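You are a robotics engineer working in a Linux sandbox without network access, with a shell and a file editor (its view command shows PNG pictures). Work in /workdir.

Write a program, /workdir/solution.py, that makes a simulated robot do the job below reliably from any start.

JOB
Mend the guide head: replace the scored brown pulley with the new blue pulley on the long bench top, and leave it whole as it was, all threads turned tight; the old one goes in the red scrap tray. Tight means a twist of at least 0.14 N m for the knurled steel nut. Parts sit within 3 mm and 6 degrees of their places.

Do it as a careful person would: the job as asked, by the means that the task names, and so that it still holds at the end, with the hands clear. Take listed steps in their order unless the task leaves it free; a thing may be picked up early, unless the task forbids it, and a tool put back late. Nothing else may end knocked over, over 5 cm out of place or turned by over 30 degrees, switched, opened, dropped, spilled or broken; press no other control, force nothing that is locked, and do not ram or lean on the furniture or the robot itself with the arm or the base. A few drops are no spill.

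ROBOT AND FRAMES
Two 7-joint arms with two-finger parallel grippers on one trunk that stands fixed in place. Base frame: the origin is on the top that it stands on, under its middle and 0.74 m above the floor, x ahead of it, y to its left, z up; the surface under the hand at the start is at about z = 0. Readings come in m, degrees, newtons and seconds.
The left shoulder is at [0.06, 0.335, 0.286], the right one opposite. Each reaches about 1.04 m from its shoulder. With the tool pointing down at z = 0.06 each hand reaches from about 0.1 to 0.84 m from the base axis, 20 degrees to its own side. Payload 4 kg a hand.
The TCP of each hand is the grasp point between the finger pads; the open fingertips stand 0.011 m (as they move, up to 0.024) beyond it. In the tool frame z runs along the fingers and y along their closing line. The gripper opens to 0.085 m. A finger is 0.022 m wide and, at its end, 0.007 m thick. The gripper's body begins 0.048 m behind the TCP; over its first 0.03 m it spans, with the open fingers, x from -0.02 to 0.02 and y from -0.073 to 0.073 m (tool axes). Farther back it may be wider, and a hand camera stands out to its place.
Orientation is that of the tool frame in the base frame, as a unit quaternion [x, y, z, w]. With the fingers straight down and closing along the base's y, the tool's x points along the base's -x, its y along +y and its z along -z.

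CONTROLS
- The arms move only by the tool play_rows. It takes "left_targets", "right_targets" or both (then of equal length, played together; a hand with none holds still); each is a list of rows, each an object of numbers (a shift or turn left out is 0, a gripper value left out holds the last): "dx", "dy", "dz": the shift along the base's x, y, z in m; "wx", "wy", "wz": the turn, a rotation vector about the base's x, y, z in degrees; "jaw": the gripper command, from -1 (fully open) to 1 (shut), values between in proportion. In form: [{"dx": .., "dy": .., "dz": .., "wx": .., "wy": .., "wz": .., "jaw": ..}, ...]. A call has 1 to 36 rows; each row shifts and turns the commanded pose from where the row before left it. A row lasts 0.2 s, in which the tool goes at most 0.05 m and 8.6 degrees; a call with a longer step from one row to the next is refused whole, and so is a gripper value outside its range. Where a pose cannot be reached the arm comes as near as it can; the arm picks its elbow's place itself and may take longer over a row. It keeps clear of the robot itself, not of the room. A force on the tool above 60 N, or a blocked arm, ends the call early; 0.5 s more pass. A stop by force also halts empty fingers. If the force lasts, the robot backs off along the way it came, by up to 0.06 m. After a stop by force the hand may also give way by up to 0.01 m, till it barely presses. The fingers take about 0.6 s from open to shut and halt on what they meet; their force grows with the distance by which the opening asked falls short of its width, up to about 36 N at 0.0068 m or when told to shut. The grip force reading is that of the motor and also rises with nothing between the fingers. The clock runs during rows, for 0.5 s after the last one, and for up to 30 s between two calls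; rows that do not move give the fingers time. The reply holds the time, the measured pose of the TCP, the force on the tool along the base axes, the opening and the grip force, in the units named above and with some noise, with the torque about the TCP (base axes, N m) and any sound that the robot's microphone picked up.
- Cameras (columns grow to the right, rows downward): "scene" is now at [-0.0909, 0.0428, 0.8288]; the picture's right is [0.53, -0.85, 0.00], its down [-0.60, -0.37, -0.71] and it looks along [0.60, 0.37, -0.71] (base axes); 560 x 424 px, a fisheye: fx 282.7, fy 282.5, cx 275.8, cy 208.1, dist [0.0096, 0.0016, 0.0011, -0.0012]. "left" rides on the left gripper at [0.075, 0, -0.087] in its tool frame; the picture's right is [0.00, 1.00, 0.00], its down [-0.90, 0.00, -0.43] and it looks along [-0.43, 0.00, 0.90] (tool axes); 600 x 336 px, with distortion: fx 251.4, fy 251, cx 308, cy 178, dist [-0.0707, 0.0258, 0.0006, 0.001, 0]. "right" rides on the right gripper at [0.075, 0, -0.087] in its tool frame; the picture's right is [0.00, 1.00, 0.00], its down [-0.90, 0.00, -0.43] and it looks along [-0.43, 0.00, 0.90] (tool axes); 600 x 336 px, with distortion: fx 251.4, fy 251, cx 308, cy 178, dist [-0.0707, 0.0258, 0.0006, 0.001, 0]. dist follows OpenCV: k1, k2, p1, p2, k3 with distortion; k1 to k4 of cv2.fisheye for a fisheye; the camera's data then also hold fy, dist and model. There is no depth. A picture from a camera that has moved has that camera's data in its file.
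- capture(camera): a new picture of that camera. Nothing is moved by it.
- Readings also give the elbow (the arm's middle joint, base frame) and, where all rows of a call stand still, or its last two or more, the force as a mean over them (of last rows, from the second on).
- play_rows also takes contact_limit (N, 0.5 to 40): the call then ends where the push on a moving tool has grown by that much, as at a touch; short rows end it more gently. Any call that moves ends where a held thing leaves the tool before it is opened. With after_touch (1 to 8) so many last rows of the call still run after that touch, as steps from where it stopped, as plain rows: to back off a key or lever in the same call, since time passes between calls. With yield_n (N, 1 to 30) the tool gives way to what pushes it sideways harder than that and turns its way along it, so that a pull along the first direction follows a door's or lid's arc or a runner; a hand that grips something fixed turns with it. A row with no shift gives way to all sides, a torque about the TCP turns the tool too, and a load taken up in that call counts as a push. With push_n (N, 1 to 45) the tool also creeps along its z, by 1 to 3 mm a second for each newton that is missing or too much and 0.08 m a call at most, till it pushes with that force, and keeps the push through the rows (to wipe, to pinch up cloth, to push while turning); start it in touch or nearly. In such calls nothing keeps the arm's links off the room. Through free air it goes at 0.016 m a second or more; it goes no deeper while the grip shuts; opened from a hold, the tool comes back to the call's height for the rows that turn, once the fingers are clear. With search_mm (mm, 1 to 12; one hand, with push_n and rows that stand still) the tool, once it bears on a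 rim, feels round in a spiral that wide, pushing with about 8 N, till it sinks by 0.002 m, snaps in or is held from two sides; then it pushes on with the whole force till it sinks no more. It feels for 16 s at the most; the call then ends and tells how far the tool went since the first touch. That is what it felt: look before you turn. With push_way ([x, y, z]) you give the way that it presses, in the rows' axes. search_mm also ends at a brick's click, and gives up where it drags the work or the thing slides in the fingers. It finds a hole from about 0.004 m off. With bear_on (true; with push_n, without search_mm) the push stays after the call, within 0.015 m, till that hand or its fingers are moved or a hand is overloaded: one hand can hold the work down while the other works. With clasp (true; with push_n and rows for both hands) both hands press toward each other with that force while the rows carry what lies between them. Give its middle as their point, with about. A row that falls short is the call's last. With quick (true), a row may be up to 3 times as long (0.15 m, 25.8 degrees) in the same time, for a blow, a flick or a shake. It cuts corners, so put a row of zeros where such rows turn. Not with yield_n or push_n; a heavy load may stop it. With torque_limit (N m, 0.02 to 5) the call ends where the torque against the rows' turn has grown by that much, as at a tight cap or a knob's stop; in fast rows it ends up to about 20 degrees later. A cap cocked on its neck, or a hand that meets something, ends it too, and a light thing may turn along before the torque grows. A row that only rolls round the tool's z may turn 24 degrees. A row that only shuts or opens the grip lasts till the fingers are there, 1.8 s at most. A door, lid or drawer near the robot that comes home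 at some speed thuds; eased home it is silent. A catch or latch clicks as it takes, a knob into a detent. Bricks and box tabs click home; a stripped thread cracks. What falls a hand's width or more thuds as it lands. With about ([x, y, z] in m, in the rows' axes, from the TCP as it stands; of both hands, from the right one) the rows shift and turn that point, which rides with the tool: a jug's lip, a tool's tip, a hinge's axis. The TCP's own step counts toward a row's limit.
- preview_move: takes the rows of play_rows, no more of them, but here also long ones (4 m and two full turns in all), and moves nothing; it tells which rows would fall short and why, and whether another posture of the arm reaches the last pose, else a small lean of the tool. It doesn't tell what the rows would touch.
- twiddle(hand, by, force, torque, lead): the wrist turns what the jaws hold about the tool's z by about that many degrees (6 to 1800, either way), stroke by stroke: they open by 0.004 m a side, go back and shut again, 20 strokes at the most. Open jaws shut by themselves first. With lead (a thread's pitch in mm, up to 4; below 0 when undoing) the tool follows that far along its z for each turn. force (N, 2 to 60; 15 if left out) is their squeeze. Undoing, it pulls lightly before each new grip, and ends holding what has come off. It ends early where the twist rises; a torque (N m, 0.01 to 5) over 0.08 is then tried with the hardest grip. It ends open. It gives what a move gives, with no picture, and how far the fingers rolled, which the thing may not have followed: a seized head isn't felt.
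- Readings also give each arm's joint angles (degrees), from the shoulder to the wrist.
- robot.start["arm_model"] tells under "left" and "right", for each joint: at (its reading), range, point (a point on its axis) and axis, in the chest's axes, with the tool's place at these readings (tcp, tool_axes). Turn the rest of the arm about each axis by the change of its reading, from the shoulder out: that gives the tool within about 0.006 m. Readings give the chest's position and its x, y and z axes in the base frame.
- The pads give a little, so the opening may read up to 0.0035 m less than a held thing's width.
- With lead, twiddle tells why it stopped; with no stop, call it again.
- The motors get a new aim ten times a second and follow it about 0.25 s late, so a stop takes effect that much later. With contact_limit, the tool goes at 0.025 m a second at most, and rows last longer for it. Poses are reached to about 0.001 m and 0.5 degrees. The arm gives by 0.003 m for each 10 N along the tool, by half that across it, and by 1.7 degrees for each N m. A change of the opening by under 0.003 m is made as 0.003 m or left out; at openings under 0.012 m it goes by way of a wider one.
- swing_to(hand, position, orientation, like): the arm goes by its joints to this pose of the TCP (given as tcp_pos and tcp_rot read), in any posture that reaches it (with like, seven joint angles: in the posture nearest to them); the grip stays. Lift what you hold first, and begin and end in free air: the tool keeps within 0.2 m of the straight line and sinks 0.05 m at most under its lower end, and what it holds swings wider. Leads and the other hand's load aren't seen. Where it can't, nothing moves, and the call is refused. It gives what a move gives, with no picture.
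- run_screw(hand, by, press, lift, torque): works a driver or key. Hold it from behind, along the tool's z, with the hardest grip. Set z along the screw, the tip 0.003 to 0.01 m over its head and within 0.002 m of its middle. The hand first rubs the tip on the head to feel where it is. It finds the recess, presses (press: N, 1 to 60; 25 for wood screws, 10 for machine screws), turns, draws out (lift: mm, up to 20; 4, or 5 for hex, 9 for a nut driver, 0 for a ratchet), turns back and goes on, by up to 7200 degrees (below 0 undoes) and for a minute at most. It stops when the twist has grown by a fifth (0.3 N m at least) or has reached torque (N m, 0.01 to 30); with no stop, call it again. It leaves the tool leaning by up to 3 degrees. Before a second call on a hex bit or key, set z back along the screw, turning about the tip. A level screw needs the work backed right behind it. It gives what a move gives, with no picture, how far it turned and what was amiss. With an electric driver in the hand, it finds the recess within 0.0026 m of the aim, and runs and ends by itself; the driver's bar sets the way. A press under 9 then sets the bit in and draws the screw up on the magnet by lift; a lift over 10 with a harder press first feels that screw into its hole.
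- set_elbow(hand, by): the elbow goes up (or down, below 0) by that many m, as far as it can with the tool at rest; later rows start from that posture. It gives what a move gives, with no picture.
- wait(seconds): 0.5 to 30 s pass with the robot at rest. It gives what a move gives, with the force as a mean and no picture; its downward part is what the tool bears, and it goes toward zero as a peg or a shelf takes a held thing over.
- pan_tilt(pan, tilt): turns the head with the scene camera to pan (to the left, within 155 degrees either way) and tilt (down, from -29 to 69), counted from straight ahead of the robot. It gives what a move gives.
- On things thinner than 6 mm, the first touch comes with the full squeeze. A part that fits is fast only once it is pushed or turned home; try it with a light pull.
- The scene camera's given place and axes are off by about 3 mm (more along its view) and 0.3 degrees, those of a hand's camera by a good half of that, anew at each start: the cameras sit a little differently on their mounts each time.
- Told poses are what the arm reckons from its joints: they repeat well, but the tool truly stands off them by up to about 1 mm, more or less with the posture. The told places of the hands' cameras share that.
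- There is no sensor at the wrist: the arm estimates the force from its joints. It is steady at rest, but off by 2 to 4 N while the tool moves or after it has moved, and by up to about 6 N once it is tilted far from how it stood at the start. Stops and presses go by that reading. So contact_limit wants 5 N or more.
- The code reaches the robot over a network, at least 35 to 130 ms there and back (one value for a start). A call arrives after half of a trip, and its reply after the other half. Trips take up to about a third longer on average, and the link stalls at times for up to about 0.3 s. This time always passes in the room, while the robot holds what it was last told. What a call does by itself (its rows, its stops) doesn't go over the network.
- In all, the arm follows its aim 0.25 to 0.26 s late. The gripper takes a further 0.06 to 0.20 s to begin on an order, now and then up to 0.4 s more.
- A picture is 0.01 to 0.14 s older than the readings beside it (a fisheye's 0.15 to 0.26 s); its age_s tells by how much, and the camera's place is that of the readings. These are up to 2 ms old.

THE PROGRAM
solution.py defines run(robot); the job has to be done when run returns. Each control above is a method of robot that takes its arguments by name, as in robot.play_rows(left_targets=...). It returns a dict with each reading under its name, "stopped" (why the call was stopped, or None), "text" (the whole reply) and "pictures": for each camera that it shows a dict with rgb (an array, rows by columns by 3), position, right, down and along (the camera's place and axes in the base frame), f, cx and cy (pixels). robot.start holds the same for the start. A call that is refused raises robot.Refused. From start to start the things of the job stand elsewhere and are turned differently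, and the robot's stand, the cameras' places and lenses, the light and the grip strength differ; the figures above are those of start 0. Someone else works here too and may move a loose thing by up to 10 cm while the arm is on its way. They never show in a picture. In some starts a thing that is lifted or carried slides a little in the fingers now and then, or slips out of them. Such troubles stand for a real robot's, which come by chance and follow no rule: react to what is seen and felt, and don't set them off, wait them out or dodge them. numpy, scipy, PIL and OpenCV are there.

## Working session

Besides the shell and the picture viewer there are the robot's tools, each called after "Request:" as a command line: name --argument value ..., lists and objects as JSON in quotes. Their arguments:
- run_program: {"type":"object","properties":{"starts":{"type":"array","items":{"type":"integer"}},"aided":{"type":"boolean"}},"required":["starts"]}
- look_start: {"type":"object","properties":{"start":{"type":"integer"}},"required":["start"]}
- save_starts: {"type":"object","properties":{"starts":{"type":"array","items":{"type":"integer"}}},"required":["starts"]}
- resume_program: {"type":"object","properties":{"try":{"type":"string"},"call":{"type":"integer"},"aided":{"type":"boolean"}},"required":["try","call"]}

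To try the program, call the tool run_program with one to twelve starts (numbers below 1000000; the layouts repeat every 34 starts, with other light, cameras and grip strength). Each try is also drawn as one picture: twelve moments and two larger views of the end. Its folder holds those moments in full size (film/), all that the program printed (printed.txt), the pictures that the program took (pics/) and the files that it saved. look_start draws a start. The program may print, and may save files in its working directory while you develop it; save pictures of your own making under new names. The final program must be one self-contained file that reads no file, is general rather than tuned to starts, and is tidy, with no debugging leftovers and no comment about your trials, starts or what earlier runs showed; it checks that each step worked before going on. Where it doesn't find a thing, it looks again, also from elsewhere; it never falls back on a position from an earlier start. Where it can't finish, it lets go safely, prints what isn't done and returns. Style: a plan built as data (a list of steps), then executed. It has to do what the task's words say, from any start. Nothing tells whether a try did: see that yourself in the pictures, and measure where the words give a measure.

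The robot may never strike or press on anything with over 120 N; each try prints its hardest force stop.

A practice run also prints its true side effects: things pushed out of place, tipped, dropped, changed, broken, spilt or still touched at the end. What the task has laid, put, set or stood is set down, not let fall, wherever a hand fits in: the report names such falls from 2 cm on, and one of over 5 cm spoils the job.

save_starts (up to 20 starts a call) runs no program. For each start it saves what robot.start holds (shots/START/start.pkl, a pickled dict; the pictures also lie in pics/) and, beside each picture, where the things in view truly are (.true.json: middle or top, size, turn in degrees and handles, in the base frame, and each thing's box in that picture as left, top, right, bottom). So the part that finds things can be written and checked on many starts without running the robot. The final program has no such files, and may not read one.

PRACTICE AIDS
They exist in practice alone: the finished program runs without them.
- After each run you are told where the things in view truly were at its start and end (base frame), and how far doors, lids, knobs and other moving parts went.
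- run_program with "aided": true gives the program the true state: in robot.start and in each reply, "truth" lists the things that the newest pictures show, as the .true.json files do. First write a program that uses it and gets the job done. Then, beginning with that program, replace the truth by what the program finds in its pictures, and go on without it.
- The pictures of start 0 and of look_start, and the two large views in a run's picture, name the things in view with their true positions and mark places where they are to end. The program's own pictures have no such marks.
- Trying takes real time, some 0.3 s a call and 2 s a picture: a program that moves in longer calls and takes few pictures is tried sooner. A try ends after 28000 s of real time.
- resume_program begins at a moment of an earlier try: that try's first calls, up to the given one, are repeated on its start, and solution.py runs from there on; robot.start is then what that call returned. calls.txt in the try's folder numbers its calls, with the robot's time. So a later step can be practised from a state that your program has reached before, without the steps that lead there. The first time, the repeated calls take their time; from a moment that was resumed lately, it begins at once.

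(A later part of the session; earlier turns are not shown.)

Request:
run_program --starts '[27,9,10,5,4,21,12,7,15,8,18,33]' --aided true

```text
start 27: the program ran to its end; ended at 29 s after 21 calls; force stops 0; side effects: none; picture: runs/012_start27/film.png
truly, at the start (base frame, m): blue pulley middle [0.379, 0.464, 0.039], turned -135.0 degrees; brass spacer middle [0.332, 0.417, 0.054], turned -135.0 degrees; blue pulley middle [0.286, 0.371, 0.039], turned -135.0 degrees; brass spacer middle [0.286, 0.371, 0.054], turned -135.0 degrees; black bridge bar middle [0.332, 0.417, 0.065], turned -135.0 degrees; knurled steel nut middle [0.379, 0.464, 0.078], turned -135.0 degrees; knurled steel nut middle [0.286, 0.371, 0.078], turned -135.0 degrees; yellow axle cap middle [0.332, 0.417, 0.077], turned -135.0 degrees; scored brown pulley middle [0.332, 0.417, 0.039], turned -135.0 degrees; head scrap top [0.544, 0.573, 0.004], turned -135.0 degrees; red scrap tray middle [0.544, 0.573, 0.018], turned -135.0 degrees; leaflet middle [0.578, 0.27, 0.133], turned -129.0 degrees
truly, at the end (base frame, m): blue pulley middle [0.379, 0.464, 0.039], turned -135.0 degrees; blue pulley middle [0.15, 0.444, 0.009], turned -142.0 degrees; blue pulley middle [0.286, 0.371, 0.039], turned -135.0 degrees; brass spacer middle [0.286, 0.371, 0.054], turned -135.0 degrees; black bridge bar middle [0.332, 0.417, 0.065], turned -135.0 degrees; knurled steel nut middle [0.379, 0.464, 0.078], turned -135.0 degrees; knurled steel nut middle [0.286, 0.371, 0.078], turned -135.0 degrees; yellow axle cap middle [0.332, 0.417, 0.077], turned -135.0 degrees; scored brown pulley middle [0.332, 0.417, 0.039], turned -135.0 degrees; head scrap top [0.544, 0.573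, 0.004], turned -135.0 degrees; leaflet middle [0.578, 0.27, 0.133], turned -129.0 degrees
r t 2.1 p [0.2497, -0.1504, 0.42] err [-0.3 -0.4 -0. ] e [ 0.  -0.1  0.1] F [-0.5, 0.4, 0.7] T [0.08, -0.16, -0.01] w 0.0851 0.0 j7 136.4 []
l t 3.9 p [0.4198, 0.52, 0.3997] err [-0.2 -0.  -0.3] e [-45.2   0.2   0.1] F [-1.2, -0.3, 0.3] T [0.0, -0.1, 0.14] w 0.0851 0.2 j7 -102.0 []
ov1 t 6.9 p [0.3668, 0.3816, 0.3971] err [-0.5 -0.1  0.5] e [-46.   10.1  10.9] F [0.4, 0.3, 0.5] T [-0.22, 0.27, 0.17] w 0.0851 0.1 j7 -133.4 []
ov2 t 9.9 p [0.2966, 0.3818, 0.396] err [-0.1  0.1 -0.6] e [-134.2  -10.7   10.8] F [1.0, -0.4, -0.5] T [0.13, 0.13, 0.04] w 0.0851 0.2 j7 -54.8 []
c1 t 11.9 p [0.3317, 0.4174, 0.1697] err [-0.3  0.4 -0.3] e [-135.1   -0.1    0.1] F [-1.6, 0.4, 0.6] T [-0.02, -0.1, 0.02] w 0.0851 0.1 j7 -18.3 []
c2 t 15.1 p [0.3322, 0.4171, 0.1494] err [ 0.2  0.1 -0.6] e [-44.7   0.1   0. ] F [-1.6, -0.6, 1.4] T [0.1, -0.25, 0.07] w 0.0851 0.0 j7 -96.9 []
c3 t 16.9 p [0.3319, 0.3669, 0.1369] err [-0.1 -0.2  0.3] e [-90.   -0.2  15. ] F [1.3, 0.5, 1.4] T [-0.17, 0.3, 0.03] w 0.0851 0.1 j7 -96.4 []
c4 t 20.7 p [0.3322, 0.4175, 0.1899] err [ 0.2  0.5 -0.1] e [145.1  -0.    0.1] F [-1.6, -1.5, -1.1] T [0.22, -0.18, 0.05] w 0.0851 0.1 j7 58.2 []
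c5 t 23.4 p [0.332, 0.4169, 0.1693] err [ 0.  -0.1 -0.7] e [70.  -0.2 -0. ] F [-0.2, -0.5, -1.0] T [0.04, 0.02, 0.08] w 0.0851 0.2 j7 134.1 []
near t 28.7 p [0.2499, 0.1998, 0.3299] err [-0.1 -0.2 -0.1] e [135.    0.   -0.1] F [-1.1, 0.0, -0.8] T [0.03, -0.08, 0.11] w 0.0851 0.0 j7 12.3 []

start 9: the program ran to its end; ended at 31 s after 21 calls; force stops 0; side effects: none; picture: runs/012_start9/film.png
truly, at the start (base frame, m): blue pulley middle [0.414, 0.429, 0.039], turned -135.0 degrees; blue pulley middle [0.12, 0.252, 0.009], turned -130.0 degrees; blue pulley middle [0.321, 0.335, 0.039], turned -135.0 degrees; black bridge bar middle [0.368, 0.382, 0.065], turned -135.0 degrees; knurled steel nut middle [0.414, 0.429, 0.078], turned -135.0 degrees; knurled steel nut middle [0.321, 0.335, 0.078], turned -135.0 degrees; yellow axle cap middle [0.368, 0.382, 0.077], turned -135.0 degrees; scored brown pulley middle [0.368, 0.382, 0.039], turned -135.0 degrees; head scrap top [0.58, 0.537, 0.004], turned -135.0 degrees; leaflet middle [0.443, 0.177, 0.133], turned -117.0 degrees; red scrap tray middle [0.58, 0.537, 0.018], turned -135.0 degrees
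truly, at the end (base frame, m): blue pulley middle [0.414, 0.429, 0.039], turned -135.0 degrees; blue pulley middle [0.12, 0.252, 0.009], turned -130.0 degrees; blue pulley middle [0.321, 0.335, 0.039], turned -135.0 degrees; brass spacer middle [0.321, 0.335, 0.054], turned -135.0 degrees; black bridge bar middle [0.368, 0.382, 0.065], turned -135.0 degrees; knurled steel nut middle [0.414, 0.429, 0.078], turned -135.0 degrees; knurled steel nut middle [0.321, 0.335, 0.078], turned -135.0 degrees; yellow axle cap middle [0.368, 0.382, 0.077], turned -135.0 degrees; scored brown pulley middle [0.368, 0.382, 0.039], turned -135.0 degrees; head scrap top [0.58, 0.537, 0.004], turned -135.0 degrees; leaflet middle [0.443, 0.177, 0.133], turned -117.0 degrees
r t 2.1 p [0.2495, -0.1507, 0.4201] err [-0.5 -0.7  0.1] e [-0.1 -0.   0.1] F [0.7, -1.4, -0.5] T [0.13, 0.24, -0.1] w 0.0851 0.1 j7 136.8 []
l t 3.9 p [0.4203, 0.5202, 0.3997] err [ 0.3  0.2 -0.3] e [-45.   -0.1  -0.3] F [0.8, -0.7, -1.4] T [0.17, 0.12, -0.04] w 0.0851 0.1 j7 -95.9 []
ov1 t 7.8 p [0.4032, 0.3476, 0.3964] err [-0.1  0.9 -0.2] e [-45.9  10.5  11. ] F [0.4, -0.6, -0.5] T [0.16, 0.16, -0.1] w 0.0851 0.1 j7 -131.6 []
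ov2 t 11.7 p [0.333, 0.3461, 0.3964] err [ 0.3 -0.6 -0.2] e [-134.1  -10.4   10.7] F [1.7, 0.1, -0.7] T [0.02, 0.25, 0.03] w 0.0851 0.2 j7 -67.6 []
c1 t 13.6 p [0.3677, 0.3824, 0.1703] err [-0.3  0.4  0.3] e [-134.8    0.1   -0.1] F [0.5, -0.3, -0.1] T [0.05, 0.07, -0.08] w 0.0851 0.2 j7 -20.3 []
c2 t 16.7 p [0.368, 0.382, 0.1504] err [0.  0.  0.4] e [-45.   0.  -0.] F [0.9, -1.0, 1.0] T [0.09, 0.23, -0.04] w 0.0851 0.1 j7 -93.0 []
c3 t 18.8 p [0.3675, 0.332, 0.1364] err [-0.5 -0.1 -0.2] e [-90.   -0.2  15. ] F [0.6, -0.4, -0.3] T [0.06, 0.26, 0.0] w 0.0851 0.1 j7 -84.8 []
c4 t 22.7 p [0.3682, 0.3827, 0.1904] err [0.2 0.7 0.4] e [144.7   0.   -0.1] F [1.0, -1.3, -0.3] T [0.25, 0.12, -0.07] w 0.0851 0.1 j7 53.1 []
c5 t 25.4 p [0.3682, 0.3823, 0.1696] err [ 0.2  0.3 -0.4] e [70.   0.1  0.1] F [0.4, -1.4, 0.6] T [0.28, 0.13, -0.14] w 0.0851 0.0 j7 125.5 []
near t 31.0 p [0.2496, 0.1996, 0.3306] err [-0.4 -0.4  0.6] e [135.   -0.2   0.2] F [1.5, 0.5, -1.0] T [-0.07, 0.21, -0.03] w 0.0851 0.0 j7 10.0 []

start 10: the program ran to its end; ended at 29 s after 21 calls; force stops 0; side effects: none; picture: runs/012_start10/film.png
truly, at the start (base frame, m): blue pulley middle [0.344, 0.429, 0.039], turned -135.0 degrees; blue pulley middle [0.376, 0.354, 0.009], turned 120.0 degrees; blue pulley middle [0.25, 0.335, 0.039], turned -135.0 degrees; black bridge bar middle [0.297, 0.382, 0.065], turned -135.0 degrees; knurled steel nut middle [0.344, 0.429, 0.078], turned -135.0 degrees; knurled steel nut middle [0.25, 0.335, 0.078], turned -135.0 degrees; yellow axle cap middle [0.297, 0.382, 0.077], turned -135.0 degrees; scored brown pulley middle [0.297, 0.382, 0.039], turned -135.0 degrees; head scrap top [0.509, 0.537, 0.004], turned -135.0 degrees; red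 scrap tray middle [0.509, 0.537, 0.018], turned -135.0 degrees; leaflet middle [0.494, 0.168, 0.133], turned -123.0 degrees
truly, at the end (base frame, m): blue pulley middle [0.344, 0.429, 0.039], turned -135.0 degrees; blue pulley middle [0.376, 0.354, 0.009], turned 120.0 degrees; blue pulley middle [0.25, 0.335, 0.039], turned -135.0 degrees; brass spacer middle [0.25, 0.335, 0.054], turned -135.0 degrees; black bridge bar middle [0.297, 0.382, 0.065], turned -135.0 degrees; knurled steel nut middle [0.344, 0.429, 0.078], turned -135.0 degrees; knurled steel nut middle [0.25, 0.335, 0.078], turned -135.0 degrees; yellow axle cap middle [0.297, 0.382, 0.077], turned -135.0 degrees; scored brown pulley middle [0.297, 0.382, 0.039], turned -135.0 degrees; head scrap top [0.509, 0.537, 0.004], turned -135.0 degrees; leaflet middle [0.494, 0.168, 0.133], turned -123.0 degrees
r t 2.1 p [0.2499, -0.1509, 0.4199] err [-0.1 -0.9 -0.1] e [ 0.  -0.1  0.1] F [0.0, -1.8, -0.1] T [0.4, -0.03, 0.18] w 0.0851 0.1 j7 136.3 []
l t 3.9 p [0.4202, 0.5202, 0.4004] err [0.2 0.2 0.4] e [-45.3  -0.1  -0. ] F [-0.2, 0.2, -0.7] T [0.17, 0.09, -0.06] w 0.0851 0.0 j7 -100.5 []
ov1 t 6.9 p [0.3315, 0.3463, 0.3968] err [-0.8 -0.4  0.2] e [-45.9  10.4  11.2] F [0.9, 0.6, -0.3] T [0.16, 0.18, -0.04] w 0.0851 0.0 j7 -141.1 []
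ov2 t 10.0 p [0.2611, 0.347, 0.3965] err [-0.6  0.3 -0.1] e [-134.3  -10.5   10.9] F [0.8, 1.2, 1.1] T [-0.16, 0.19, -0.22] w 0.0851 0.1 j7 -69.4 []
c1 t 12.1 p [0.2968, 0.3829, 0.1704] err [-0.2  0.9  0.4] e [-135.1    0.    -0. ] F [0.8, 0.4, 0.3] T [0.21, 0.21, -0.19] w 0.0851 0.0 j7 -27.3 []
c2 t 15.1 p [0.2969, 0.382, 0.1504] err [-0.1 -0.   0.4] e [-45.1  -0.2   0.2] F [0.8, 1.3, 0.8] T [-0.18, 0.17, -0.07] w 0.0851 0.2 j7 -107.9 []
c3 t 17.0 p [0.2969, 0.3326, 0.1366] err [-0.1  0.5 -0. ] e [-90.2   0.1  15. ] F [1.7, -0.6, 0.2] T [0.26, 0.25, -0.19] w 0.0851 0.1 j7 -107.4 []
c4 t 20.9 p [0.2971, 0.3827, 0.1897] err [ 0.1  0.7 -0.3] e [144.8  -0.1  -0.1] F [1.1, -0.3, 0.3] T [0.1, 0.23, -0.26] w 0.0851 0.0 j7 48.4 []
c5 t 23.6 p [0.297, 0.3822, 0.1695] err [ 0.   0.2 -0.5] e [69.9  0.  -0. ] F [0.1, -0.7, 1.7] T [-0.03, 0.23, -0.24] w 0.0851 0.1 j7 129.6 []
near t 28.9 p [0.2496, 0.1998, 0.3299] err [-0.4 -0.2 -0.1] e [134.8   0.2   0.2] F [1.1, -0.3, 0.0] T [0.2, 0.13, -0.32] w 0.0851 0.1 j7 7.6 []

start 5: the program ran to its end; ended at 30 s after 21 calls; force stops 0; side effects: none; picture: runs/012_start5/film.png
truly, at the start (base frame, m): blue pulley middle [0.379, 0.393, 0.039], turned -135.0 degrees; blue pulley middle [0.187, 0.337, 0.009], turned -26.0 degrees; brass spacer middle [0.332, 0.346, 0.054], turned -135.0 degrees; blue pulley middle [0.286, 0.3, 0.039], turned -135.0 degrees; brass spacer middle [0.286, 0.3, 0.054], turned -135.0 degrees; black bridge bar middle [0.332, 0.346, 0.065], turned -135.0 degrees; knurled steel nut middle [0.379, 0.393, 0.078], turned -135.0 degrees; knurled steel nut middle [0.286, 0.3, 0.078], turned -135.0 degrees; yellow axle cap middle [0.332, 0.346, 0.077], turned -135.0 degrees; scored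 brown pulley middle [0.332, 0.346, 0.039], turned -135.0 degrees; head scrap top [0.317, 0.476, 0.004], turned 54.0 degrees; red scrap tray middle [0.317, 0.476, 0.018], turned 54.0 degrees; leaflet middle [0.569, 0.223, 0.133], turned -142.0 degrees
truly, at the end (base frame, m): blue pulley middle [0.379, 0.393, 0.039], turned -135.0 degrees; blue pulley middle [0.187, 0.337, 0.009], turned -26.0 degrees; blue pulley middle [0.286, 0.3, 0.039], turned -135.0 degrees; brass spacer middle [0.286, 0.3, 0.054], turned -135.0 degrees; black bridge bar middle [0.332, 0.346, 0.065], turned -135.0 degrees; knurled steel nut middle [0.379, 0.393, 0.078], turned -135.0 degrees; knurled steel nut middle [0.286, 0.3, 0.078], turned -135.0 degrees; yellow axle cap middle [0.332, 0.346, 0.077], turned -135.0 degrees; scored brown pulley middle [0.332, 0.346, 0.039], turned -135.0 degrees; head scrap top [0.317, 0.476, 0.004], turned 54.0 degrees; leaflet middle [0.569, 0.223, 0.133], turned -142.0 degrees; red scrap tray middle [0.317, 0.476, 0.018], turned 54.0 degrees
r t 2.1 p [0.2498, -0.1502, 0.4204] err [-0.2 -0.2  0.4] e [ 0.  -0.1  0.1] F [-0.4, 0.2, 0.2] T [0.03, -0.22, 0.24] w 0.0852 0.3 j7 136.8 []
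l t 4.0 p [0.4197, 0.5197, 0.4] err [-0.3 -0.3  0. ] e [-45.3  -0.4  -0. ] F [0.8, 0.2, -1.2] T [0.01, -0.05, 0.3] w 0.0852 0.0 j7 -99.6 []
ov1 t 7.4 p [0.3674, 0.31, 0.3964] err [ 0.1 -0.7 -0.2] e [-46.3  10.6  11. ] F [-1.9, 1.6, -1.2] T [-0.19, -0.35, 0.24] w 0.0852 0.0 j7 -143.4 []
ov2 t 10.5 p [0.2964, 0.3109, 0.3961] err [-0.3  0.2 -0.5] e [-134.1  -10.5   11. ] F [1.1, 0.8, -0.4] T [-0.09, 0.06, 0.16] w 0.0852 0.2 j7 -73.4 []
c1 t 12.6 p [0.3318, 0.3473, 0.17] err [-0.2  1.3  0. ] e [-135.2    0.    -0.3] F [-0.9, 0.7, -1.4] T [-0.09, -0.37, 0.17] w 0.0852 0.0 j7 -33.3 []
c2 t 15.8 p [0.332, 0.3458, 0.1501] err [ 0.  -0.2  0.1] e [-45.   0.  -0.] F [0.0, 2.4, 0.2] T [-0.37, -0.06, 0.18] w 0.0852 0.0 j7 -117.1 []
c3 t 17.7 p [0.3322, 0.2962, 0.1367] err [0.2 0.1 0.1] e [-90.2  -0.1  15. ] F [1.6, 0.6, 0.7] T [-0.12, 0.01, 0.34] w 0.0852 0.0 j7 -113.0 []
c4 t 21.7 p [0.332, 0.346, 0.1902] err [ 0.  -0.   0.2] e [144.7  -0.1   0.1] F [0.1, 1.4, -2.2] T [-0.21, -0.19, 0.29] w 0.0852 0.1 j7 41.7 []
c5 t 24.4 p [0.3316, 0.3461, 0.1696] err [-0.4  0.1 -0.4] e [70.  -0.3  0. ] F [1.2, -0.8, 1.8] T [0.11, 0.05, 0.3] w 0.0852 0.1 j7 116.5 []
near t 29.9 p [0.2499, 0.2, 0.3303] err [-0.1 -0.   0.3] e [134.8  -0.1   0.3] F [-0.8, -0.4, -1.0] T [0.05, -0.17, 0.29] w 0.0852 0.1 j7 11.6 []

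start 4: the program ran to its end; ended at 29 s after 21 calls; force stops 0; side effects: none; picture: runs/012_start4/film.png
truly, at the start (base frame, m): blue pulley middle [0.379, 0.393, 0.039], turned -135.0 degrees; blue pulley middle [0.302, 0.461, 0.009], turned -68.0 degrees; brass spacer middle [0.332, 0.346, 0.054], turned -135.0 degrees; blue pulley middle [0.286, 0.3, 0.039], turned -135.0 degrees; brass spacer middle [0.286, 0.3, 0.054], turned -135.0 degrees; black bridge bar middle [0.332, 0.346, 0.065], turned -135.0 degrees; knurled steel nut middle [0.379, 0.393, 0.078], turned -135.0 degrees; knurled steel nut middle [0.286, 0.3, 0.078], turned -135.0 degrees; yellow axle cap middle [0.332, 0.346, 0.077], turned -135.0 degrees; scored brown pulley middle [0.332, 0.346, 0.039], turned -135.0 degrees; head scrap top [0.544, 0.502, 0.004], turned -135.0 degrees; leaflet middle [0.424, 0.115, 0.133], turned -133.0 degrees; red scrap tray middle [0.544, 0.502, 0.018], turned -135.0 degrees
truly, at the end (base frame, m): blue pulley middle [0.379, 0.393, 0.039], turned -135.0 degrees; blue pulley middle [0.302, 0.461, 0.009], turned -68.0 degrees; blue pulley middle [0.286, 0.3, 0.039], turned -135.0 degrees; brass spacer middle [0.286, 0.3, 0.054], turned -135.0 degrees; black bridge bar middle [0.332, 0.346, 0.065], turned -135.0 degrees; knurled steel nut middle [0.379, 0.393, 0.078], turned -135.0 degrees; knurled steel nut middle [0.286, 0.3, 0.078], turned -135.0 degrees; yellow axle cap middle [0.332, 0.346, 0.077], turned -135.0 degrees; scored brown pulley middle [0.332, 0.346, 0.039], turned -135.0 degrees; head scrap top [0.544, 0.502, 0.004], turned -135.0 degrees; leaflet middle [0.424, 0.115, 0.133], turned -133.0 degrees
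r t 2.1 p [0.2493, -0.1501, 0.4198] err [-0.7 -0.1 -0.2] e [ 0.  -0.1  0.1] F [0.6, 1.1, -1.9] T [0.0, 0.13, 0.05] w 0.0851 0.0 j7 136.5 []
l t 4.1 p [0.4198, 0.5204, 0.4001] err [-0.2  0.4  0.1] e [-45.    0.2  -0.2] F [0.4, -0.4, 1.4] T [0.0, 0.23, -0.02] w 0.0851 0.0 j7 -102.6 []
ov1 t 7.5 p [0.3674, 0.3104, 0.397] err [ 0.1 -0.3  0.4] e [-46.2  10.5  11. ] F [1.6, 1.7, 0.8] T [-0.22, 0.21, 0.11] w 0.0851 0.0 j7 -145.3 []
ov2 t 10.5 p [0.2967, 0.3104, 0.3963] err [ 0.  -0.3 -0.3] e [-134.1  -10.4   10.8] F [0.5, -0.9, 0.5] T [0.2, 0.05, 0.05] w 0.0851 0.0 j7 -68.4 []
c1 t 12.5 p [0.3322, 0.3459, 0.1698] err [ 0.2 -0.1 -0.2] e [-135.    -0.    -0.1] F [-0.2, 1.0, 0.9] T [-0.19, -0.01, 0.09] w 0.0851 0.0 j7 -37.2 []
c2 t 15.5 p [0.3323, 0.3459, 0.1497] err [ 0.3 -0.1 -0.3] e [-44.8   0.1   0.1] F [1.3, 0.2, 1.4] T [-0.18, 0.32, 0.08] w 0.0851 0.0 j7 -122.0 []
c3 t 17.4 p [0.3325, 0.2961, 0.1362] err [ 0.5 -0.  -0.4] e [-90.   -0.1  15.4] F [0.1, 1.5, 0.8] T [-0.35, 0.01, 0.06] w 0.0851 0.1 j7 -118.1 []
c4 t 21.2 p [0.3324, 0.3456, 0.1904] err [ 0.4 -0.4  0.4] e [144.8  -0.1  -0.3] F [2.4, -0.6, 0.7] T [0.04, 0.33, -0.13] w 0.0851 0.0 j7 41.2 []
c5 t 23.9 p [0.3318, 0.3462, 0.1702] err [-0.2  0.2  0.2] e [70.  0. -0.] F [1.5, -0.4, 0.0] T [0.15, 0.26, -0.04] w 0.0851 0.0 j7 115.4 []
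near t 29.1 p [0.2495, 0.1991, 0.3298] err [-0.5 -0.9 -0.2] e [134.7   0.   -0. ] F [0.7, -0.1, 1.1] T [-0.19, 0.05, -0.03] w 0.0851 0.0 j7 14.6 []

start 21: the program ran to its end; ended at 29 s after 21 calls; force stops 0; side effects: none; picture: runs/012_start21/film.png
truly, at the start (base frame, m): blue pulley middle [0.379, 0.393, 0.039], turned -135.0 degrees; blue pulley middle [0.032, 0.238, 0.009], turned 141.0 degrees; blue pulley middle [0.286, 0.3, 0.039], turned -135.0 degrees; black bridge bar middle [0.332, 0.346, 0.065], turned -135.0 degrees; knurled steel nut middle [0.379, 0.393, 0.078], turned -135.0 degrees; knurled steel nut middle [0.286, 0.3, 0.078], turned -135.0 degrees; yellow axle cap middle [0.332, 0.346, 0.077], turned -135.0 degrees; scored brown pulley middle [0.332, 0.346, 0.039], turned -135.0 degrees; head scrap top [0.544, 0.502, 0.004], turned -135.0 degrees; leaflet middle [0.51, 0.152, 0.133], turned -143.0 degrees; red scrap tray middle [0.544, 0.502, 0.018], turned -135.0 degrees
truly, at the end (base frame, m): blue pulley middle [0.379, 0.393, 0.039], turned -135.0 degrees; blue pulley middle [0.032, 0.238, 0.009], turned 141.0 degrees; blue pulley middle [0.286, 0.3, 0.039], turned -135.0 degrees; brass spacer middle [0.286, 0.3, 0.054], turned -135.0 degrees; black bridge bar middle [0.332, 0.346, 0.065], turned -135.0 degrees; knurled steel nut middle [0.379, 0.393, 0.078], turned -135.0 degrees; knurled steel nut middle [0.286, 0.3, 0.078], turned -135.0 degrees; yellow axle cap middle [0.332, 0.346, 0.077], turned -135.0 degrees; scored brown pulley middle [0.332, 0.346, 0.039], turned -135.0 degrees; head scrap top [0.544, 0.502, 0.004], turned -135.0 degrees; leaflet middle [0.51, 0.152, 0.133], turned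 -143.0 degrees
r t 1.9 p [0.2497, -0.1506, 0.4196] err [-0.3 -0.6 -0.4] e [ 0.  -0.2  0.2] F [-0.1, 1.0, 0.0] T [-0.05, 0.02, 0.02] w 0.0851 0.0 j7 136.9 []
l t 3.7 p [0.4201, 0.5197, 0.4002] err [ 0.1 -0.3  0.2] e [-45.    0.2  -0.2] F [0.6, -1.8, 0.4] T [0.17, -0.03, -0.04] w 0.0851 0.1 j7 -100.2 []
ov1 t 7.0 p [0.3667, 0.3107, 0.3966] err [-0.6 -0.  -0. ] e [-46.   10.7  10.9] F [-0.5, 1.2, -0.2] T [-0.16, 0.04, 0.18] w 0.0851 0.2 j7 -143.9 []
ov2 t 10.1 p [0.2966, 0.311, 0.3962] err [-0.1  0.3 -0.4] e [-134.1  -10.4   10.8] F [0.7, -1.8, 0.7] T [0.37, -0.06, -0.01] w 0.0851 0.0 j7 -72.8 []
c1 t 12.1 p [0.3319, 0.3463, 0.1698] err [-0.1  0.3 -0.2] e [-135.1   -0.1    0.1] F [0.7, -0.2, 3.7] T [-0.02, -0.06, 0.19] w 0.0851 0.1 j7 -34.9 []
c2 t 15.1 p [0.3321, 0.3464, 0.1502] err [0.1 0.4 0.2] e [-44.9   0.2   0.2] F [-0.2, -1.2, 0.0] T [0.08, -0.11, 0.16] w 0.0851 0.1 j7 -117.2 []
c3 t 17.0 p [0.3322, 0.2961, 0.1369] err [ 0.2 -0.   0.3] e [-90.3  -0.1  15.2] F [0.2, 0.4, -1.2] T [-0.01, -0.04, 0.07] w 0.0851 0.0 j7 -112.9 []
c4 t 20.8 p [0.3324, 0.3462, 0.1898] err [ 0.4  0.2 -0.2] e [145.   -0.2  -0.1] F [0.6, -1.1, -0.3] T [0.12, -0.05, 0.15] w 0.0851 0.1 j7 41.8 []
c5 t 23.6 p [0.3317, 0.3454, 0.1697] err [-0.3 -0.6 -0.3] e [69.9 -0.1 -0.2] F [0.8, -2.2, 0.0] T [0.32, 0.11, 0.13] w 0.0851 0.1 j7 117.1 []
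near t 28.9 p [0.2495, 0.1997, 0.3302] err [-0.5 -0.3  0.2] e [135.   -0.3   0.4] F [-1.5, -0.4, -1.2] T [0.15, -0.2, 0.05] w 0.0851 0.0 j7 11.2 []

start 12: the program ran to its end; ended at 29 s after 21 calls; force stops 0; side effects: none; picture: runs/012_start12/film.png
truly, at the start (base frame, m): blue pulley middle [0.379, 0.393, 0.039], turned -135.0 degrees; brass spacer middle [0.379, 0.393, 0.054], turned -135.0 degrees; blue pulley middle [0.261, 0.085, 0.009], turned -57.0 degrees; brass spacer middle [0.332, 0.346, 0.054], turned -135.0 degrees; blue pulley middle [0.286, 0.3, 0.039], turned -135.0 degrees; brass spacer middle [0.286, 0.3, 0.054], turned -135.0 degrees; black bridge bar middle [0.332, 0.346, 0.065], turned -135.0 degrees; knurled steel nut middle [0.379, 0.393, 0.078], turned -135.0 degrees; knurled steel nut middle [0.286, 0.3, 0.078], turned -135.0 degrees; yellow axle cap middle [0.332, 0.346, 0.077], turned -135.0 degrees; scored brown pulley middle [0.332, 0.346, 0.039], turned -135.0 degrees; head scrap top [0.544, 0.502, 0.004], turned -135.0 degrees; leaflet middle [0.554, 0.247, 0.133], turned -138.0 degrees; red scrap tray middle [0.544, 0.502, 0.018], turned -135.0 degrees
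truly, at the end (base frame, m): blue pulley middle [0.379, 0.393, 0.039], turned -135.0 degrees; blue pulley middle [0.261, 0.085, 0.009], turned -57.0 degrees; blue pulley middle [0.286, 0.3, 0.039], turned -135.0 degrees; brass spacer middle [0.286, 0.3, 0.054], turned -135.0 degrees; black bridge bar middle [0.332, 0.346, 0.065], turned -135.0 degrees; knurled steel nut middle [0.379, 0.393, 0.078], turned -135.0 degrees; knurled steel nut middle [0.286, 0.3, 0.078], turned -135.0 degrees; yellow axle cap middle [0.332, 0.346, 0.077], turned -135.0 degrees; scored brown pulley middle [0.332, 0.346, 0.039], turned -135.0 degrees; head scrap top [0.544, 0.502, 0.004], turned -135.0 degrees; leaflet middle [0.554, 0.247, 0.133], turned -138.0 degrees
r t 1.9 p [0.2503, -0.1504, 0.4205] err [ 0.3 -0.4  0.5] e [-0.1 -0.1  0.2] F [-0.3, -0.5, -2.3] T [0.12, 0.08, -0.08] w 0.0851 0.1 j7 137.1 []
l t 3.7 p [0.4195, 0.5199, 0.4007] err [-0.5 -0.1  0.7] e [-45.2  -0.2   0.2] F [0.3, 1.3, 0.2] T [-0.16, 0.1, 0.06] w 0.0851 0.0 j7 -104.0 []
ov1 t 7.1 p [0.3665, 0.3102, 0.3972] err [-0.8 -0.5  0.6] e [-45.9  10.6  11. ] F [3.2, 1.3, 1.2] T [-0.09, 0.36, 0.13] w 0.0851 0.1 j7 -146.6 []
ov2 t 10.1 p [0.2964, 0.3105, 0.3965] err [-0.3 -0.2 -0.1] e [-134.3  -10.5   10.8] F [1.2, 1.0, 0.2] T [0.04, 0.23, 0.12] w 0.0851 0.2 j7 -66.2 []
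c1 t 12.0 p [0.3312, 0.3464, 0.1697] err [-0.8  0.4 -0.3] e [-135.1   -0.1    0. ] F [1.4, 0.9, -1.4] T [-0.09, 0.23, 0.06] w 0.0851 0.1 j7 -38.2 []
c2 t 15.0 p [0.3313, 0.3459, 0.1496] err [-0.7 -0.1 -0.4] e [-44.7  -0.    0.1] F [1.3, 1.8, 1.2] T [-0.31, 0.08, 0.0] w 0.0851 0.1 j7 -123.9 []
c3 t 16.8 p [0.3319, 0.2954, 0.1368] err [-0.1 -0.7  0.2] e [-90.2   0.1  15. ] F [0.7, 2.4, 0.5] T [-0.23, 0.01, 0.09] w 0.0851 0.1 j7 -121.1 []
c4 t 20.7 p [0.3319, 0.3458, 0.19] err [-0.1 -0.2  0. ] e [145.2  -0.2  -0.1] F [1.6, 0.5, 0.0] T [0.02, 0.11, 0.08] w 0.0851 0.1 j7 38.7 []
c5 t 23.4 p [0.3321, 0.346, 0.1698] err [ 0.1 -0.  -0.2] e [69.9  0.4  0.2] F [1.5, -0.1, 2.1] T [0.11, 0.21, 0.07] w 0.0851 0.1 j7 112.1 []
near t 28.5 p [0.2489, 0.1994, 0.3299] err [-1.1 -0.6 -0.1] e [135.    0.1   0.1] F [2.5, 2.9, 1.4] T [-0.36, 0.26, 0.06] w 0.0851 0.1 j7 17.4 []

start 7: the program ran to its end; ended at 29 s after 21 calls; force stops 0; side effects: none; picture: runs/012_start7/film.png
truly, at the start (base frame, m): blue pulley middle [0.414, 0.429, 0.039], turned -135.0 degrees; blue pulley middle [0.34, 0.252, 0.009], turned -5.0 degrees; brass spacer middle [0.368, 0.382, 0.054], turned -135.0 degrees; blue pulley middle [0.321, 0.335, 0.039], turned -135.0 degrees; brass spacer middle [0.321, 0.335, 0.054], turned -135.0 degrees; black bridge bar middle [0.368, 0.382, 0.065], turned -135.0 degrees; knurled steel nut middle [0.414, 0.429, 0.078], turned -135.0 degrees; knurled steel nut middle [0.321, 0.335, 0.078], turned -135.0 degrees; yellow axle cap middle [0.368, 0.382, 0.077], turned -135.0 degrees; scored brown pulley middle [0.368, 0.382, 0.039], turned -135.0 degrees; head scrap top [0.58, 0.537, 0.004], turned -135.0 degrees; leaflet middle [0.586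, 0.218, 0.133], turned -150.0 degrees; red scrap tray middle [0.58, 0.537, 0.018], turned -135.0 degrees
truly, at the end (base frame, m): blue pulley middle [0.414, 0.429, 0.039], turned -135.0 degrees; blue pulley middle [0.34, 0.252, 0.009], turned -5.0 degrees; blue pulley middle [0.321, 0.335, 0.039], turned -135.0 degrees; brass spacer middle [0.321, 0.335, 0.054], turned -135.0 degrees; black bridge bar middle [0.368, 0.382, 0.065], turned -135.0 degrees; knurled steel nut middle [0.414, 0.429, 0.078], turned -135.0 degrees; knurled steel nut middle [0.321, 0.335, 0.078], turned -135.0 degrees; yellow axle cap middle [0.368, 0.382, 0.077], turned -135.0 degrees; scored brown pulley middle [0.368, 0.382, 0.039], turned -135.0 degrees; head scrap top [0.58, 0.537, 0.004], turned -135.0 degrees; leaflet middle [0.586, 0.218, 0.133], turned -150.0 degrees
r t 2.1 p [0.2495, -0.1505, 0.4198] err [-0.5 -0.5 -0.2] e [ 0.  -0.1  0.1] F [0.5, 0.6, -0.2] T [-0.13, 0.19, -0.15] w 0.0851 0.0 j7 136.9 []
l t 3.9 p [0.4197, 0.5202, 0.4] err [-0.3  0.2  0. ] e [-45.   -0.2  -0.1] F [-1.4, 0.6, 0.5] T [-0.07, -0.52, -0.07] w 0.0851 0.0 j7 -98.9 []
ov1 t 7.0 p [0.4036, 0.3463, 0.3971] err [ 0.3 -0.4  0.5] e [-45.8  10.6  10.7] F [1.8, 1.2, 0.4] T [-0.33, 0.34, 0.13] w 0.0851 0.1 j7 -134.4 []
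ov2 t 10.0 p [0.3328, 0.3464, 0.3965] err [ 0.1 -0.3 -0.1] e [-134.1  -10.6   10.9] F [1.2, -0.3, -0.6] T [0.24, 0.02, 0.18] w 0.0851 0.0 j7 -63.5 []
c1 t 12.0 p [0.3673, 0.3824, 0.17] err [-0.7  0.4  0. ] e [-135.2    0.     0.1] F [1.1, 0.5, 1.7] T [-0.11, 0.09, 0.01] w 0.0851 0.1 j7 -23.5 []
c2 t 15.1 p [0.3682, 0.3816, 0.1497] err [ 0.2 -0.4 -0.3] e [-44.8   0.1   0.1] F [0.8, 1.1, 1.7] T [-0.18, -0.06, 0.23] w 0.0851 0.0 j7 -99.1 []
c3 t 16.9 p [0.3684, 0.3314, 0.1367] err [ 0.4 -0.7  0.1] e [-90.3  -0.2  15. ] F [0.8, 0.3, 1.4] T [0.18, 0.12, 0.09] w 0.0851 0.1 j7 -92.0 []
c4 t 20.7 p [0.3681, 0.3821, 0.1901] err [0.1 0.1 0.1] e [144.8   0.1   0.1] F [0.3, 0.6, 1.3] T [-0.08, -0.14, -0.04] w 0.0851 0.0 j7 50.7 []
c5 t 23.4 p [0.3678, 0.3821, 0.1705] err [-0.2  0.1  0.5] e [69.9 -0.2  0.1] F [0.1, -0.9, 1.3] T [0.22, -0.1, 0.18] w 0.0851 0.0 j7 123.9 []
near t 28.7 p [0.2493, 0.1998, 0.3296] err [-0.7 -0.2 -0.4] e [134.8   0.1   0. ] F [-0.6, 0.3, 2.3] T [0.04, -0.07, 0.16] w 0.0851 0.0 j7 11.5 []

start 15: the program ran to its end; ended at 29 s after 21 calls; force stops 0; side effects: none; picture: runs/012_start15/film.png
truly, at the start (base frame, m): blue pulley middle [0.379, 0.464, 0.039], turned -135.0 degrees; brass spacer middle [0.379, 0.464, 0.054], turned -135.0 degrees; blue pulley middle [0.152, 0.283, 0.009], turned 61.0 degrees; brass spacer middle [0.332, 0.417, 0.054], turned -135.0 degrees; blue pulley middle [0.286, 0.371, 0.039], turned -135.0 degrees; brass spacer middle [0.286, 0.371, 0.054], turned -135.0 degrees; black bridge bar middle [0.332, 0.417, 0.065], turned -135.0 degrees; knurled steel nut middle [0.379, 0.464, 0.078], turned -135.0 degrees; knurled steel nut middle [0.286, 0.371, 0.078], turned -135.0 degrees; yellow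 axle cap middle [0.332, 0.417, 0.077], turned -135.0 degrees; scored brown pulley middle [0.332, 0.417, 0.039], turned -135.0 degrees; head scrap top [0.544, 0.573, 0.004], turned -135.0 degrees; leaflet middle [0.564, 0.315, 0.133], turned -143.0 degrees; red scrap tray middle [0.544, 0.573, 0.018], turned -135.0 degrees
truly, at the end (base frame, m): blue pulley middle [0.379, 0.464, 0.039], turned -135.0 degrees; blue pulley middle [0.152, 0.283, 0.009], turned 61.0 degrees; blue pulley middle [0.286, 0.371, 0.039], turned -135.0 degrees; brass spacer middle [0.286, 0.371, 0.054], turned -135.0 degrees; black bridge bar middle [0.332, 0.417, 0.065], turned -135.0 degrees; knurled steel nut middle [0.379, 0.464, 0.078], turned -135.0 degrees; knurled steel nut middle [0.286, 0.371, 0.078], turned -135.0 degrees; yellow axle cap middle [0.332, 0.417, 0.077], turned -135.0 degrees; scored brown pulley middle [0.332, 0.417, 0.039], turned -135.0 degrees; head scrap top [0.544, 0.573, 0.004], turned -135.0 degrees; leaflet middle [0.564, 0.315, 0.133], turned -143.0 degrees
r t 2.5 p [0.2502, -0.1506, 0.4207] err [ 0.2 -0.6  0.7] e [0.  0.  0.1] F [2.2, 0.5, 0.3] T [-0.01, 0.34, -0.08] w 0.0851 0.1 j7 136.7 []
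l t 4.3 p [0.4203, 0.5198, 0.3997] err [ 0.3 -0.2 -0.3] e [-45.    0.1   0. ] F [0.4, 0.4, 1.3] T [0.03, 0.24, 0.05] w 0.0851 0.0 j7 -94.1 []
ov1 t 7.2 p [0.3672, 0.3819, 0.3972] err [-0.1  0.2  0.6] e [-46.   10.5  11. ] F [0.1, 1.0, 0.3] T [-0.08, 0.01, 0.02] w 0.0851 0.1 j7 -128.8 []
ov2 t 10.2 p [0.2962, 0.3817, 0.3962] err [-0.5  0.  -0.4] e [-134.3  -10.6   10.7] F [0.8, 0.4, 0.8] T [0.06, 0.16, 0.06] w 0.0851 0.0 j7 -73.1 []
c1 t 12.5 p [0.3319, 0.4165, 0.1693] err [-0.1 -0.5 -0.7] e [-135.     0.3    0. ] F [-0.5, 0.8, 0.2] T [-0.11, 0.0, 0.09] w 0.0851 0.0 j7 -64.5 []
c2 t 15.5 p [0.3325, 0.4161, 0.1497] err [ 0.5 -0.9 -0.3] e [-44.8   0.1  -0.1] F [0.2, 1.7, 0.2] T [-0.16, 0.13, 0.08] w 0.0851 0.2 j7 -134.8 []
c3 t 17.3 p [0.332, 0.3667, 0.1361] err [ 0.  -0.4 -0.5] e [-90.1   0.2  15.1] F [-0.3, 0.0, 0.1] T [-0.01, 0.1, 0.02] w 0.0851 0.0 j7 -137.6 []
c4 t 21.1 p [0.3318, 0.4167, 0.1902] err [-0.2 -0.3  0.2] e [144.7   0.1  -0.2] F [0.6, 0.9, 0.0] T [-0.08, 0.06, 0.02] w 0.0851 0.1 j7 -7.2 []
c5 t 23.7 p [0.3323, 0.4171, 0.1697] err [ 0.3  0.1 -0.3] e [69.9 -0.  -0.3] F [-0.7, 0.6, -0.6] T [0.09, -0.04, 0.12] w 0.0851 0.2 j7 50.5 []
near t 28.9 p [0.2494, 0.1994, 0.3292] err [-0.6 -0.6 -0.8] e [134.7  -0.1   0.2] F [0.7, 0.8, -0.1] T [-0.04, 0.23, 0.07] w 0.0851 0.0 j7 -12.3 []

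start 8: the program ran to its end; ended at 29 s after 21 calls; force stops 0; side effects: none; picture: runs/012_start8/film.png
truly, at the start (base frame, m): blue pulley middle [0.379, 0.393, 0.039], turned -135.0 degrees; blue pulley middle [0.445, 0.349, 0.009], turned -106.0 degrees; blue pulley middle [0.286, 0.3, 0.039], turned -135.0 degrees; black bridge bar middle [0.332, 0.346, 0.065], turned -135.0 degrees; knurled steel nut middle [0.379, 0.393, 0.078], turned -135.0 degrees; knurled steel nut middle [0.286, 0.3, 0.078], turned -135.0 degrees; yellow axle cap middle [0.332, 0.346, 0.077], turned -135.0 degrees; scored brown pulley middle [0.332, 0.346, 0.039], turned -135.0 degrees; head scrap top [0.544, 0.502, 0.004], turned -135.0 degrees; leaflet middle [0.509, 0.165, 0.133], turned -131.0 degrees; red scrap tray middle [0.544, 0.502, 0.018], turned -135.0 degrees
truly, at the end (base frame, m): blue pulley middle [0.379, 0.393, 0.039], turned -135.0 degrees; blue pulley middle [0.445, 0.349, 0.009], turned -106.0 degrees; blue pulley middle [0.286, 0.3, 0.039], turned -135.0 degrees; brass spacer middle [0.286, 0.3, 0.054], turned -135.0 degrees; black bridge bar middle [0.332, 0.346, 0.065], turned -135.0 degrees; knurled steel nut middle [0.379, 0.393, 0.078], turned -135.0 degrees; knurled steel nut middle [0.286, 0.3, 0.078], turned -135.0 degrees; yellow axle cap middle [0.332, 0.346, 0.077], turned -135.0 degrees; scored brown pulley middle [0.332, 0.346, 0.039], turned -135.0 degrees; head scrap top [0.544, 0.502, 0.004], turned -135.0 degrees; leaflet middle [0.509, 0.165, 0.133], turned -131.0 degrees
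r t 1.9 p [0.2497, -0.1505, 0.4197] err [-0.3 -0.5 -0.3] e [-0.1 -0.1  0.1] F [0.0, 1.6, 0.4] T [-0.08, -0.18, -0.12] w 0.0851 0.1 j7 136.5 []
l t 3.7 p [0.4196, 0.5203, 0.3999] err [-0.4  0.3 -0.1] e [-45.2   0.1   0. ] F [1.3, 2.5, -1.9] T [-0.37, 0.29, -0.18] w 0.0851 0.0 j7 -101.6 []
ov1 t 7.1 p [0.3672, 0.3105, 0.3967] err [-0.1 -0.2  0.1] e [-46.1  10.4  10.8] F [1.5, 1.4, -1.0] T [-0.13, 0.34, 0.03] w 0.0851 0.0 j7 -144.7 []
ov2 t 10.2 p [0.2969, 0.3106, 0.3967] err [ 0.2 -0.1  0.1] e [-134.   -10.6   10.8] F [1.2, -1.2, -0.6] T [0.22, 0.27, -0.12] w 0.0851 0.0 j7 -69.9 []
c1 t 12.2 p [0.332, 0.3464, 0.1695] err [-0.   0.4 -0.5] e [-134.7   -0.3    0.2] F [-0.4, -0.7, -1.1] T [0.13, 0.1, -0.07] w 0.0851 0.1 j7 -37.0 []
c2 t 15.3 p [0.3321, 0.3458, 0.1496] err [ 0.1 -0.2 -0.4] e [-45.   -0.1   0.1] F [-0.2, -0.9, 0.5] T [0.23, 0.11, -0.05] w 0.0851 0.0 j7 -118.6 []
c3 t 17.2 p [0.3323, 0.2962, 0.1369] err [0.3 0.1 0.3] e [-90.    0.2  15. ] F [2.6, 1.1, -2.0] T [-0.05, 0.54, -0.06] w 0.0851 0.1 j7 -114.5 []
c4 t 21.1 p [0.3315, 0.3463, 0.1901] err [-0.5  0.3  0.1] e [144.8  -0.2  -0.1] F [1.1, -1.1, -0.9] T [0.21, 0.28, -0.2] w 0.0851 0.0 j7 41.5 []
c5 t 23.7 p [0.3318, 0.3461, 0.1694] err [-0.2  0.1 -0.6] e [70.  0. -0.] F [0.8, -0.1, 0.6] T [-0.01, 0.19, 0.02] w 0.0851 0.1 j7 116.1 []
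near t 29.0 p [0.2499, 0.2, 0.3298] err [-0.1  0.  -0.2] e [134.8  -0.2   0.4] F [-0.5, -0.4, -2.9] T [0.15, 0.04, -0.09] w 0.0851 0.0 j7 12.1 []

start 18: the program ran to its end; ended at 30 s after 21 calls; force stops 0; side effects: none; picture: runs/012_start18/film.png
truly, at the start (base frame, m): blue pulley middle [0.344, 0.429, 0.039], turned -135.0 degrees; brass spacer middle [0.344, 0.429, 0.054], turned -135.0 degrees; blue pulley middle [0.184, 0.243, 0.009], turned -101.0 degrees; brass spacer middle [0.297, 0.382, 0.054], turned -135.0 degrees; blue pulley middle [0.25, 0.335, 0.039], turned -135.0 degrees; brass spacer middle [0.25, 0.335, 0.054], turned -135.0 degrees; black bridge bar middle [0.297, 0.382, 0.065], turned -135.0 degrees; knurled steel nut middle [0.344, 0.429, 0.078], turned -135.0 degrees; knurled steel nut middle [0.25, 0.335, 0.078], turned -135.0 degrees; yellow axle cap middle [0.297, 0.382, 0.077], turned -135.0 degrees; scored brown pulley middle [0.297, 0.382, 0.039], turned -135.0 degrees; head scrap top [0.509, 0.537, 0.004], turned -135.0 degrees; red scrap tray middle [0.509, 0.537, 0.018], turned -135.0 degrees; leaflet middle [0.55, 0.292, 0.133], turned -145.0 degrees
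truly, at the end (base frame, m): blue pulley middle [0.344, 0.429, 0.039], turned -135.0 degrees; blue pulley middle [0.184, 0.243, 0.009], turned -101.0 degrees; blue pulley middle [0.25, 0.335, 0.039], turned -135.0 degrees; brass spacer middle [0.25, 0.335, 0.054], turned -135.0 degrees; black bridge bar middle [0.297, 0.382, 0.065], turned -135.0 degrees; knurled steel nut middle [0.344, 0.429, 0.078], turned -135.0 degrees; knurled steel nut middle [0.25, 0.335, 0.078], turned -135.0 degrees; yellow axle cap middle [0.297, 0.382, 0.077], turned -135.0 degrees; scored brown pulley middle [0.297, 0.382, 0.039], turned -135.0 degrees; head scrap top [0.509, 0.537, 0.004], turned -135.0 degrees; leaflet middle [0.55, 0.292, 0.133], turned -145.0 degrees
r t 2.2 p [0.2493, -0.1506, 0.4201] err [-0.7 -0.6  0.1] e [ 0.  -0.1  0.1] F [1.5, 0.4, -0.4] T [-0.28, 0.25, 0.07] w 0.0851 0.0 j7 136.9 []
l t 4.0 p [0.4194, 0.5201, 0.4001] err [-0.6  0.1  0.1] e [-45.   -0.2  -0.2] F [-1.3, 0.2, -1.0] T [-0.15, -0.32, -0.08] w 0.0851 0.0 j7 -102.6 []
ov1 t 7.5 p [0.3312, 0.3463, 0.3966] err [-1.1 -0.4  0. ] e [-46.2  10.6  10.7] F [-1.3, 1.8, -0.3] T [-0.28, -0.26, 0.01] w 0.0851 0.0 j7 -140.8 []
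ov2 t 10.7 p [0.262, 0.3469, 0.3961] err [ 0.3  0.2 -0.5] e [-134.3  -10.5   10.7] F [-0.1, 0.5, -0.2] T [-0.09, -0.2, -0.13] w 0.0851 0.1 j7 -64.3 []
c1 t 12.8 p [0.2971, 0.3819, 0.1707] err [ 0.1 -0.1  0.7] e [-135.1   -0.1   -0.1] F [0.1, -0.2, -0.5] T [-0.1, -0.13, 0.01] w 0.0851 0.0 j7 -28.7 []
c2 t 15.9 p [0.2972, 0.3817, 0.1501] err [ 0.2 -0.3  0.1] e [-44.8  -0.1  -0.1] F [1.0, 0.3, 0.9] T [-0.12, -0.1, 0.02] w 0.0851 0.0 j7 -113.1 []
c3 t 17.8 p [0.2975, 0.3317, 0.1365] err [ 0.5 -0.4 -0.1] e [-89.9   0.   14.8] F [-0.1, 2.8, -0.1] T [-0.34, -0.08, -0.1] w 0.0851 0.1 j7 -115.9 []
c4 t 21.8 p [0.2968, 0.3823, 0.1905] err [-0.2  0.3  0.5] e [144.8  -0.    0.1] F [-0.5, 0.8, 0.0] T [-0.11, -0.25, 0.01] w 0.0851 0.0 j7 48.1 []
c5 t 24.6 p [0.2966, 0.3817, 0.1701] err [-0.4 -0.3  0.1] e [69.9 -0.1 -0.1] F [-0.2, 1.3, 0.5] T [-0.19, -0.17, -0.1] w 0.0851 0.1 j7 126.1 []
near t 30.2 p [0.2498, 0.1993, 0.3302] err [-0.2 -0.7  0.2] e [135.    0.1   0. ] F [0.1, 1.7, 1.0] T [-0.34, -0.06, -0.06] w 0.0851 0.0 j7 12.3 []

start 33: the program ran to its end; ended at 29 s after 21 calls; force stops 0; side effects: none; picture: runs/012_start33/film.png
truly, at the start (base frame, m): blue pulley middle [0.414, 0.429, 0.039], turned -135.0 degrees; blue pulley middle [0.196, 0.418, 0.009], turned -31.0 degrees; blue pulley middle [0.321, 0.335, 0.039], turned -135.0 degrees; brass spacer middle [0.321, 0.335, 0.054], turned -135.0 degrees; black bridge bar middle [0.368, 0.382, 0.065], turned -135.0 degrees; knurled steel nut middle [0.414, 0.429, 0.078], turned -135.0 degrees; knurled steel nut middle [0.321, 0.335, 0.078], turned -135.0 degrees; yellow axle cap middle [0.368, 0.382, 0.077], turned -135.0 degrees; scored brown pulley middle [0.368, 0.382, 0.039],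 turned -135.0 degrees; head scrap top [0.58, 0.537, 0.004], turned -135.0 degrees; leaflet middle [0.48, 0.084, 0.133], turned -123.0 degrees; red scrap tray middle [0.58, 0.537, 0.018], turned -135.0 degrees
truly, at the end (base frame, m): blue pulley middle [0.414, 0.429, 0.039], turned -135.0 degrees; blue pulley middle [0.196, 0.418, 0.009], turned -31.0 degrees; blue pulley middle [0.321, 0.335, 0.039], turned -135.0 degrees; brass spacer middle [0.321, 0.335, 0.054], turned -135.0 degrees; black bridge bar middle [0.368, 0.382, 0.065], turned -135.0 degrees; knurled steel nut middle [0.414, 0.429, 0.078], turned -135.0 degrees; knurled steel nut middle [0.321, 0.335, 0.078], turned -135.0 degrees; yellow axle cap middle [0.368, 0.382, 0.077], turned -135.0 degrees; scored brown pulley middle [0.368, 0.382, 0.039], turned -135.0 degrees; head scrap top [0.58, 0.537, 0.004], turned -135.0 degrees; leaflet middle [0.48, 0.084, 0.133], turned -123.0 degrees
r t 1.9 p [0.2498, -0.1505, 0.4205] err [-0.2 -0.5  0.5] e [-0.1 -0.1  0.1] F [0.2, -0.1, -0.7] T [0.0, 0.24, 0.12] w 0.0851 0.0 j7 136.6 []
l t 3.8 p [0.42, 0.5201, 0.4003] err [0.  0.1 0.3] e [-45.    0.   -0.1] F [-2.6, -2.0, -0.9] T [0.34, -0.53, 0.01] w 0.0851 0.1 j7 -101.7 []
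ov1 t 6.8 p [0.4028, 0.3458, 0.3965] err [-0.5 -0.9 -0.1] e [-45.9  10.6  10.6] F [-2.0, -2.5, 1.1] T [0.41, -0.3, -0.03] w 0.0851 0.1 j7 -136.9 []
ov2 t 9.8 p [0.3334, 0.3468, 0.397] err [0.7 0.1 0.4] e [-134.1  -10.4   10.8] F [-1.3, -1.9, -0.7] T [0.42, -0.28, -0.1] w 0.0851 0.0 j7 -59.4 []
c1 t 11.8 p [0.3683, 0.3824, 0.1699] err [ 0.3  0.4 -0.1] e [-134.9    0.2    0.2] F [0.1, -1.6, -0.7] T [0.28, -0.14, 0.17] w 0.0851 0.0 j7 -28.1 []
c2 t 14.8 p [0.3684, 0.3821, 0.1502] err [0.4 0.1 0.2] e [-45.   -0.1  -0. ] F [-1.4, -0.5, -1.1] T [0.05, -0.18, 0.25] w 0.0851 0.2 j7 -106.5 []
c3 t 16.7 p [0.3686, 0.3315, 0.1362] err [ 0.6 -0.6 -0.4] e [-90.4  -0.2  15.1] F [-0.8, -1.6, -0.3] T [0.33, -0.08, 0.14] w 0.0851 0.1 j7 -102.0 []
c4 t 20.5 p [0.3684, 0.3817, 0.19] err [ 0.4 -0.3 -0. ] e [144.8   0.1   0. ] F [-0.2, -0.8, -1.7] T [0.2, -0.1, 0.09] w 0.0851 0.1 j7 48.2 []
c5 t 23.2 p [0.3679, 0.382, 0.17] err [-0.1  0.  -0. ] e [69.9  0.2  0. ] F [-0.6, -0.4, -0.5] T [0.02, -0.14, 0.19] w 0.0851 0.1 j7 119.9 []
near t 28.6 p [0.2497, 0.1996, 0.3297] err [-0.3 -0.4 -0.3] e [135.1   0.1   0. ] F [-1.1, 0.0, -0.7] T [0.06, -0.13, 0.01] w 0.0851 0.0 j7 14.2 []
```

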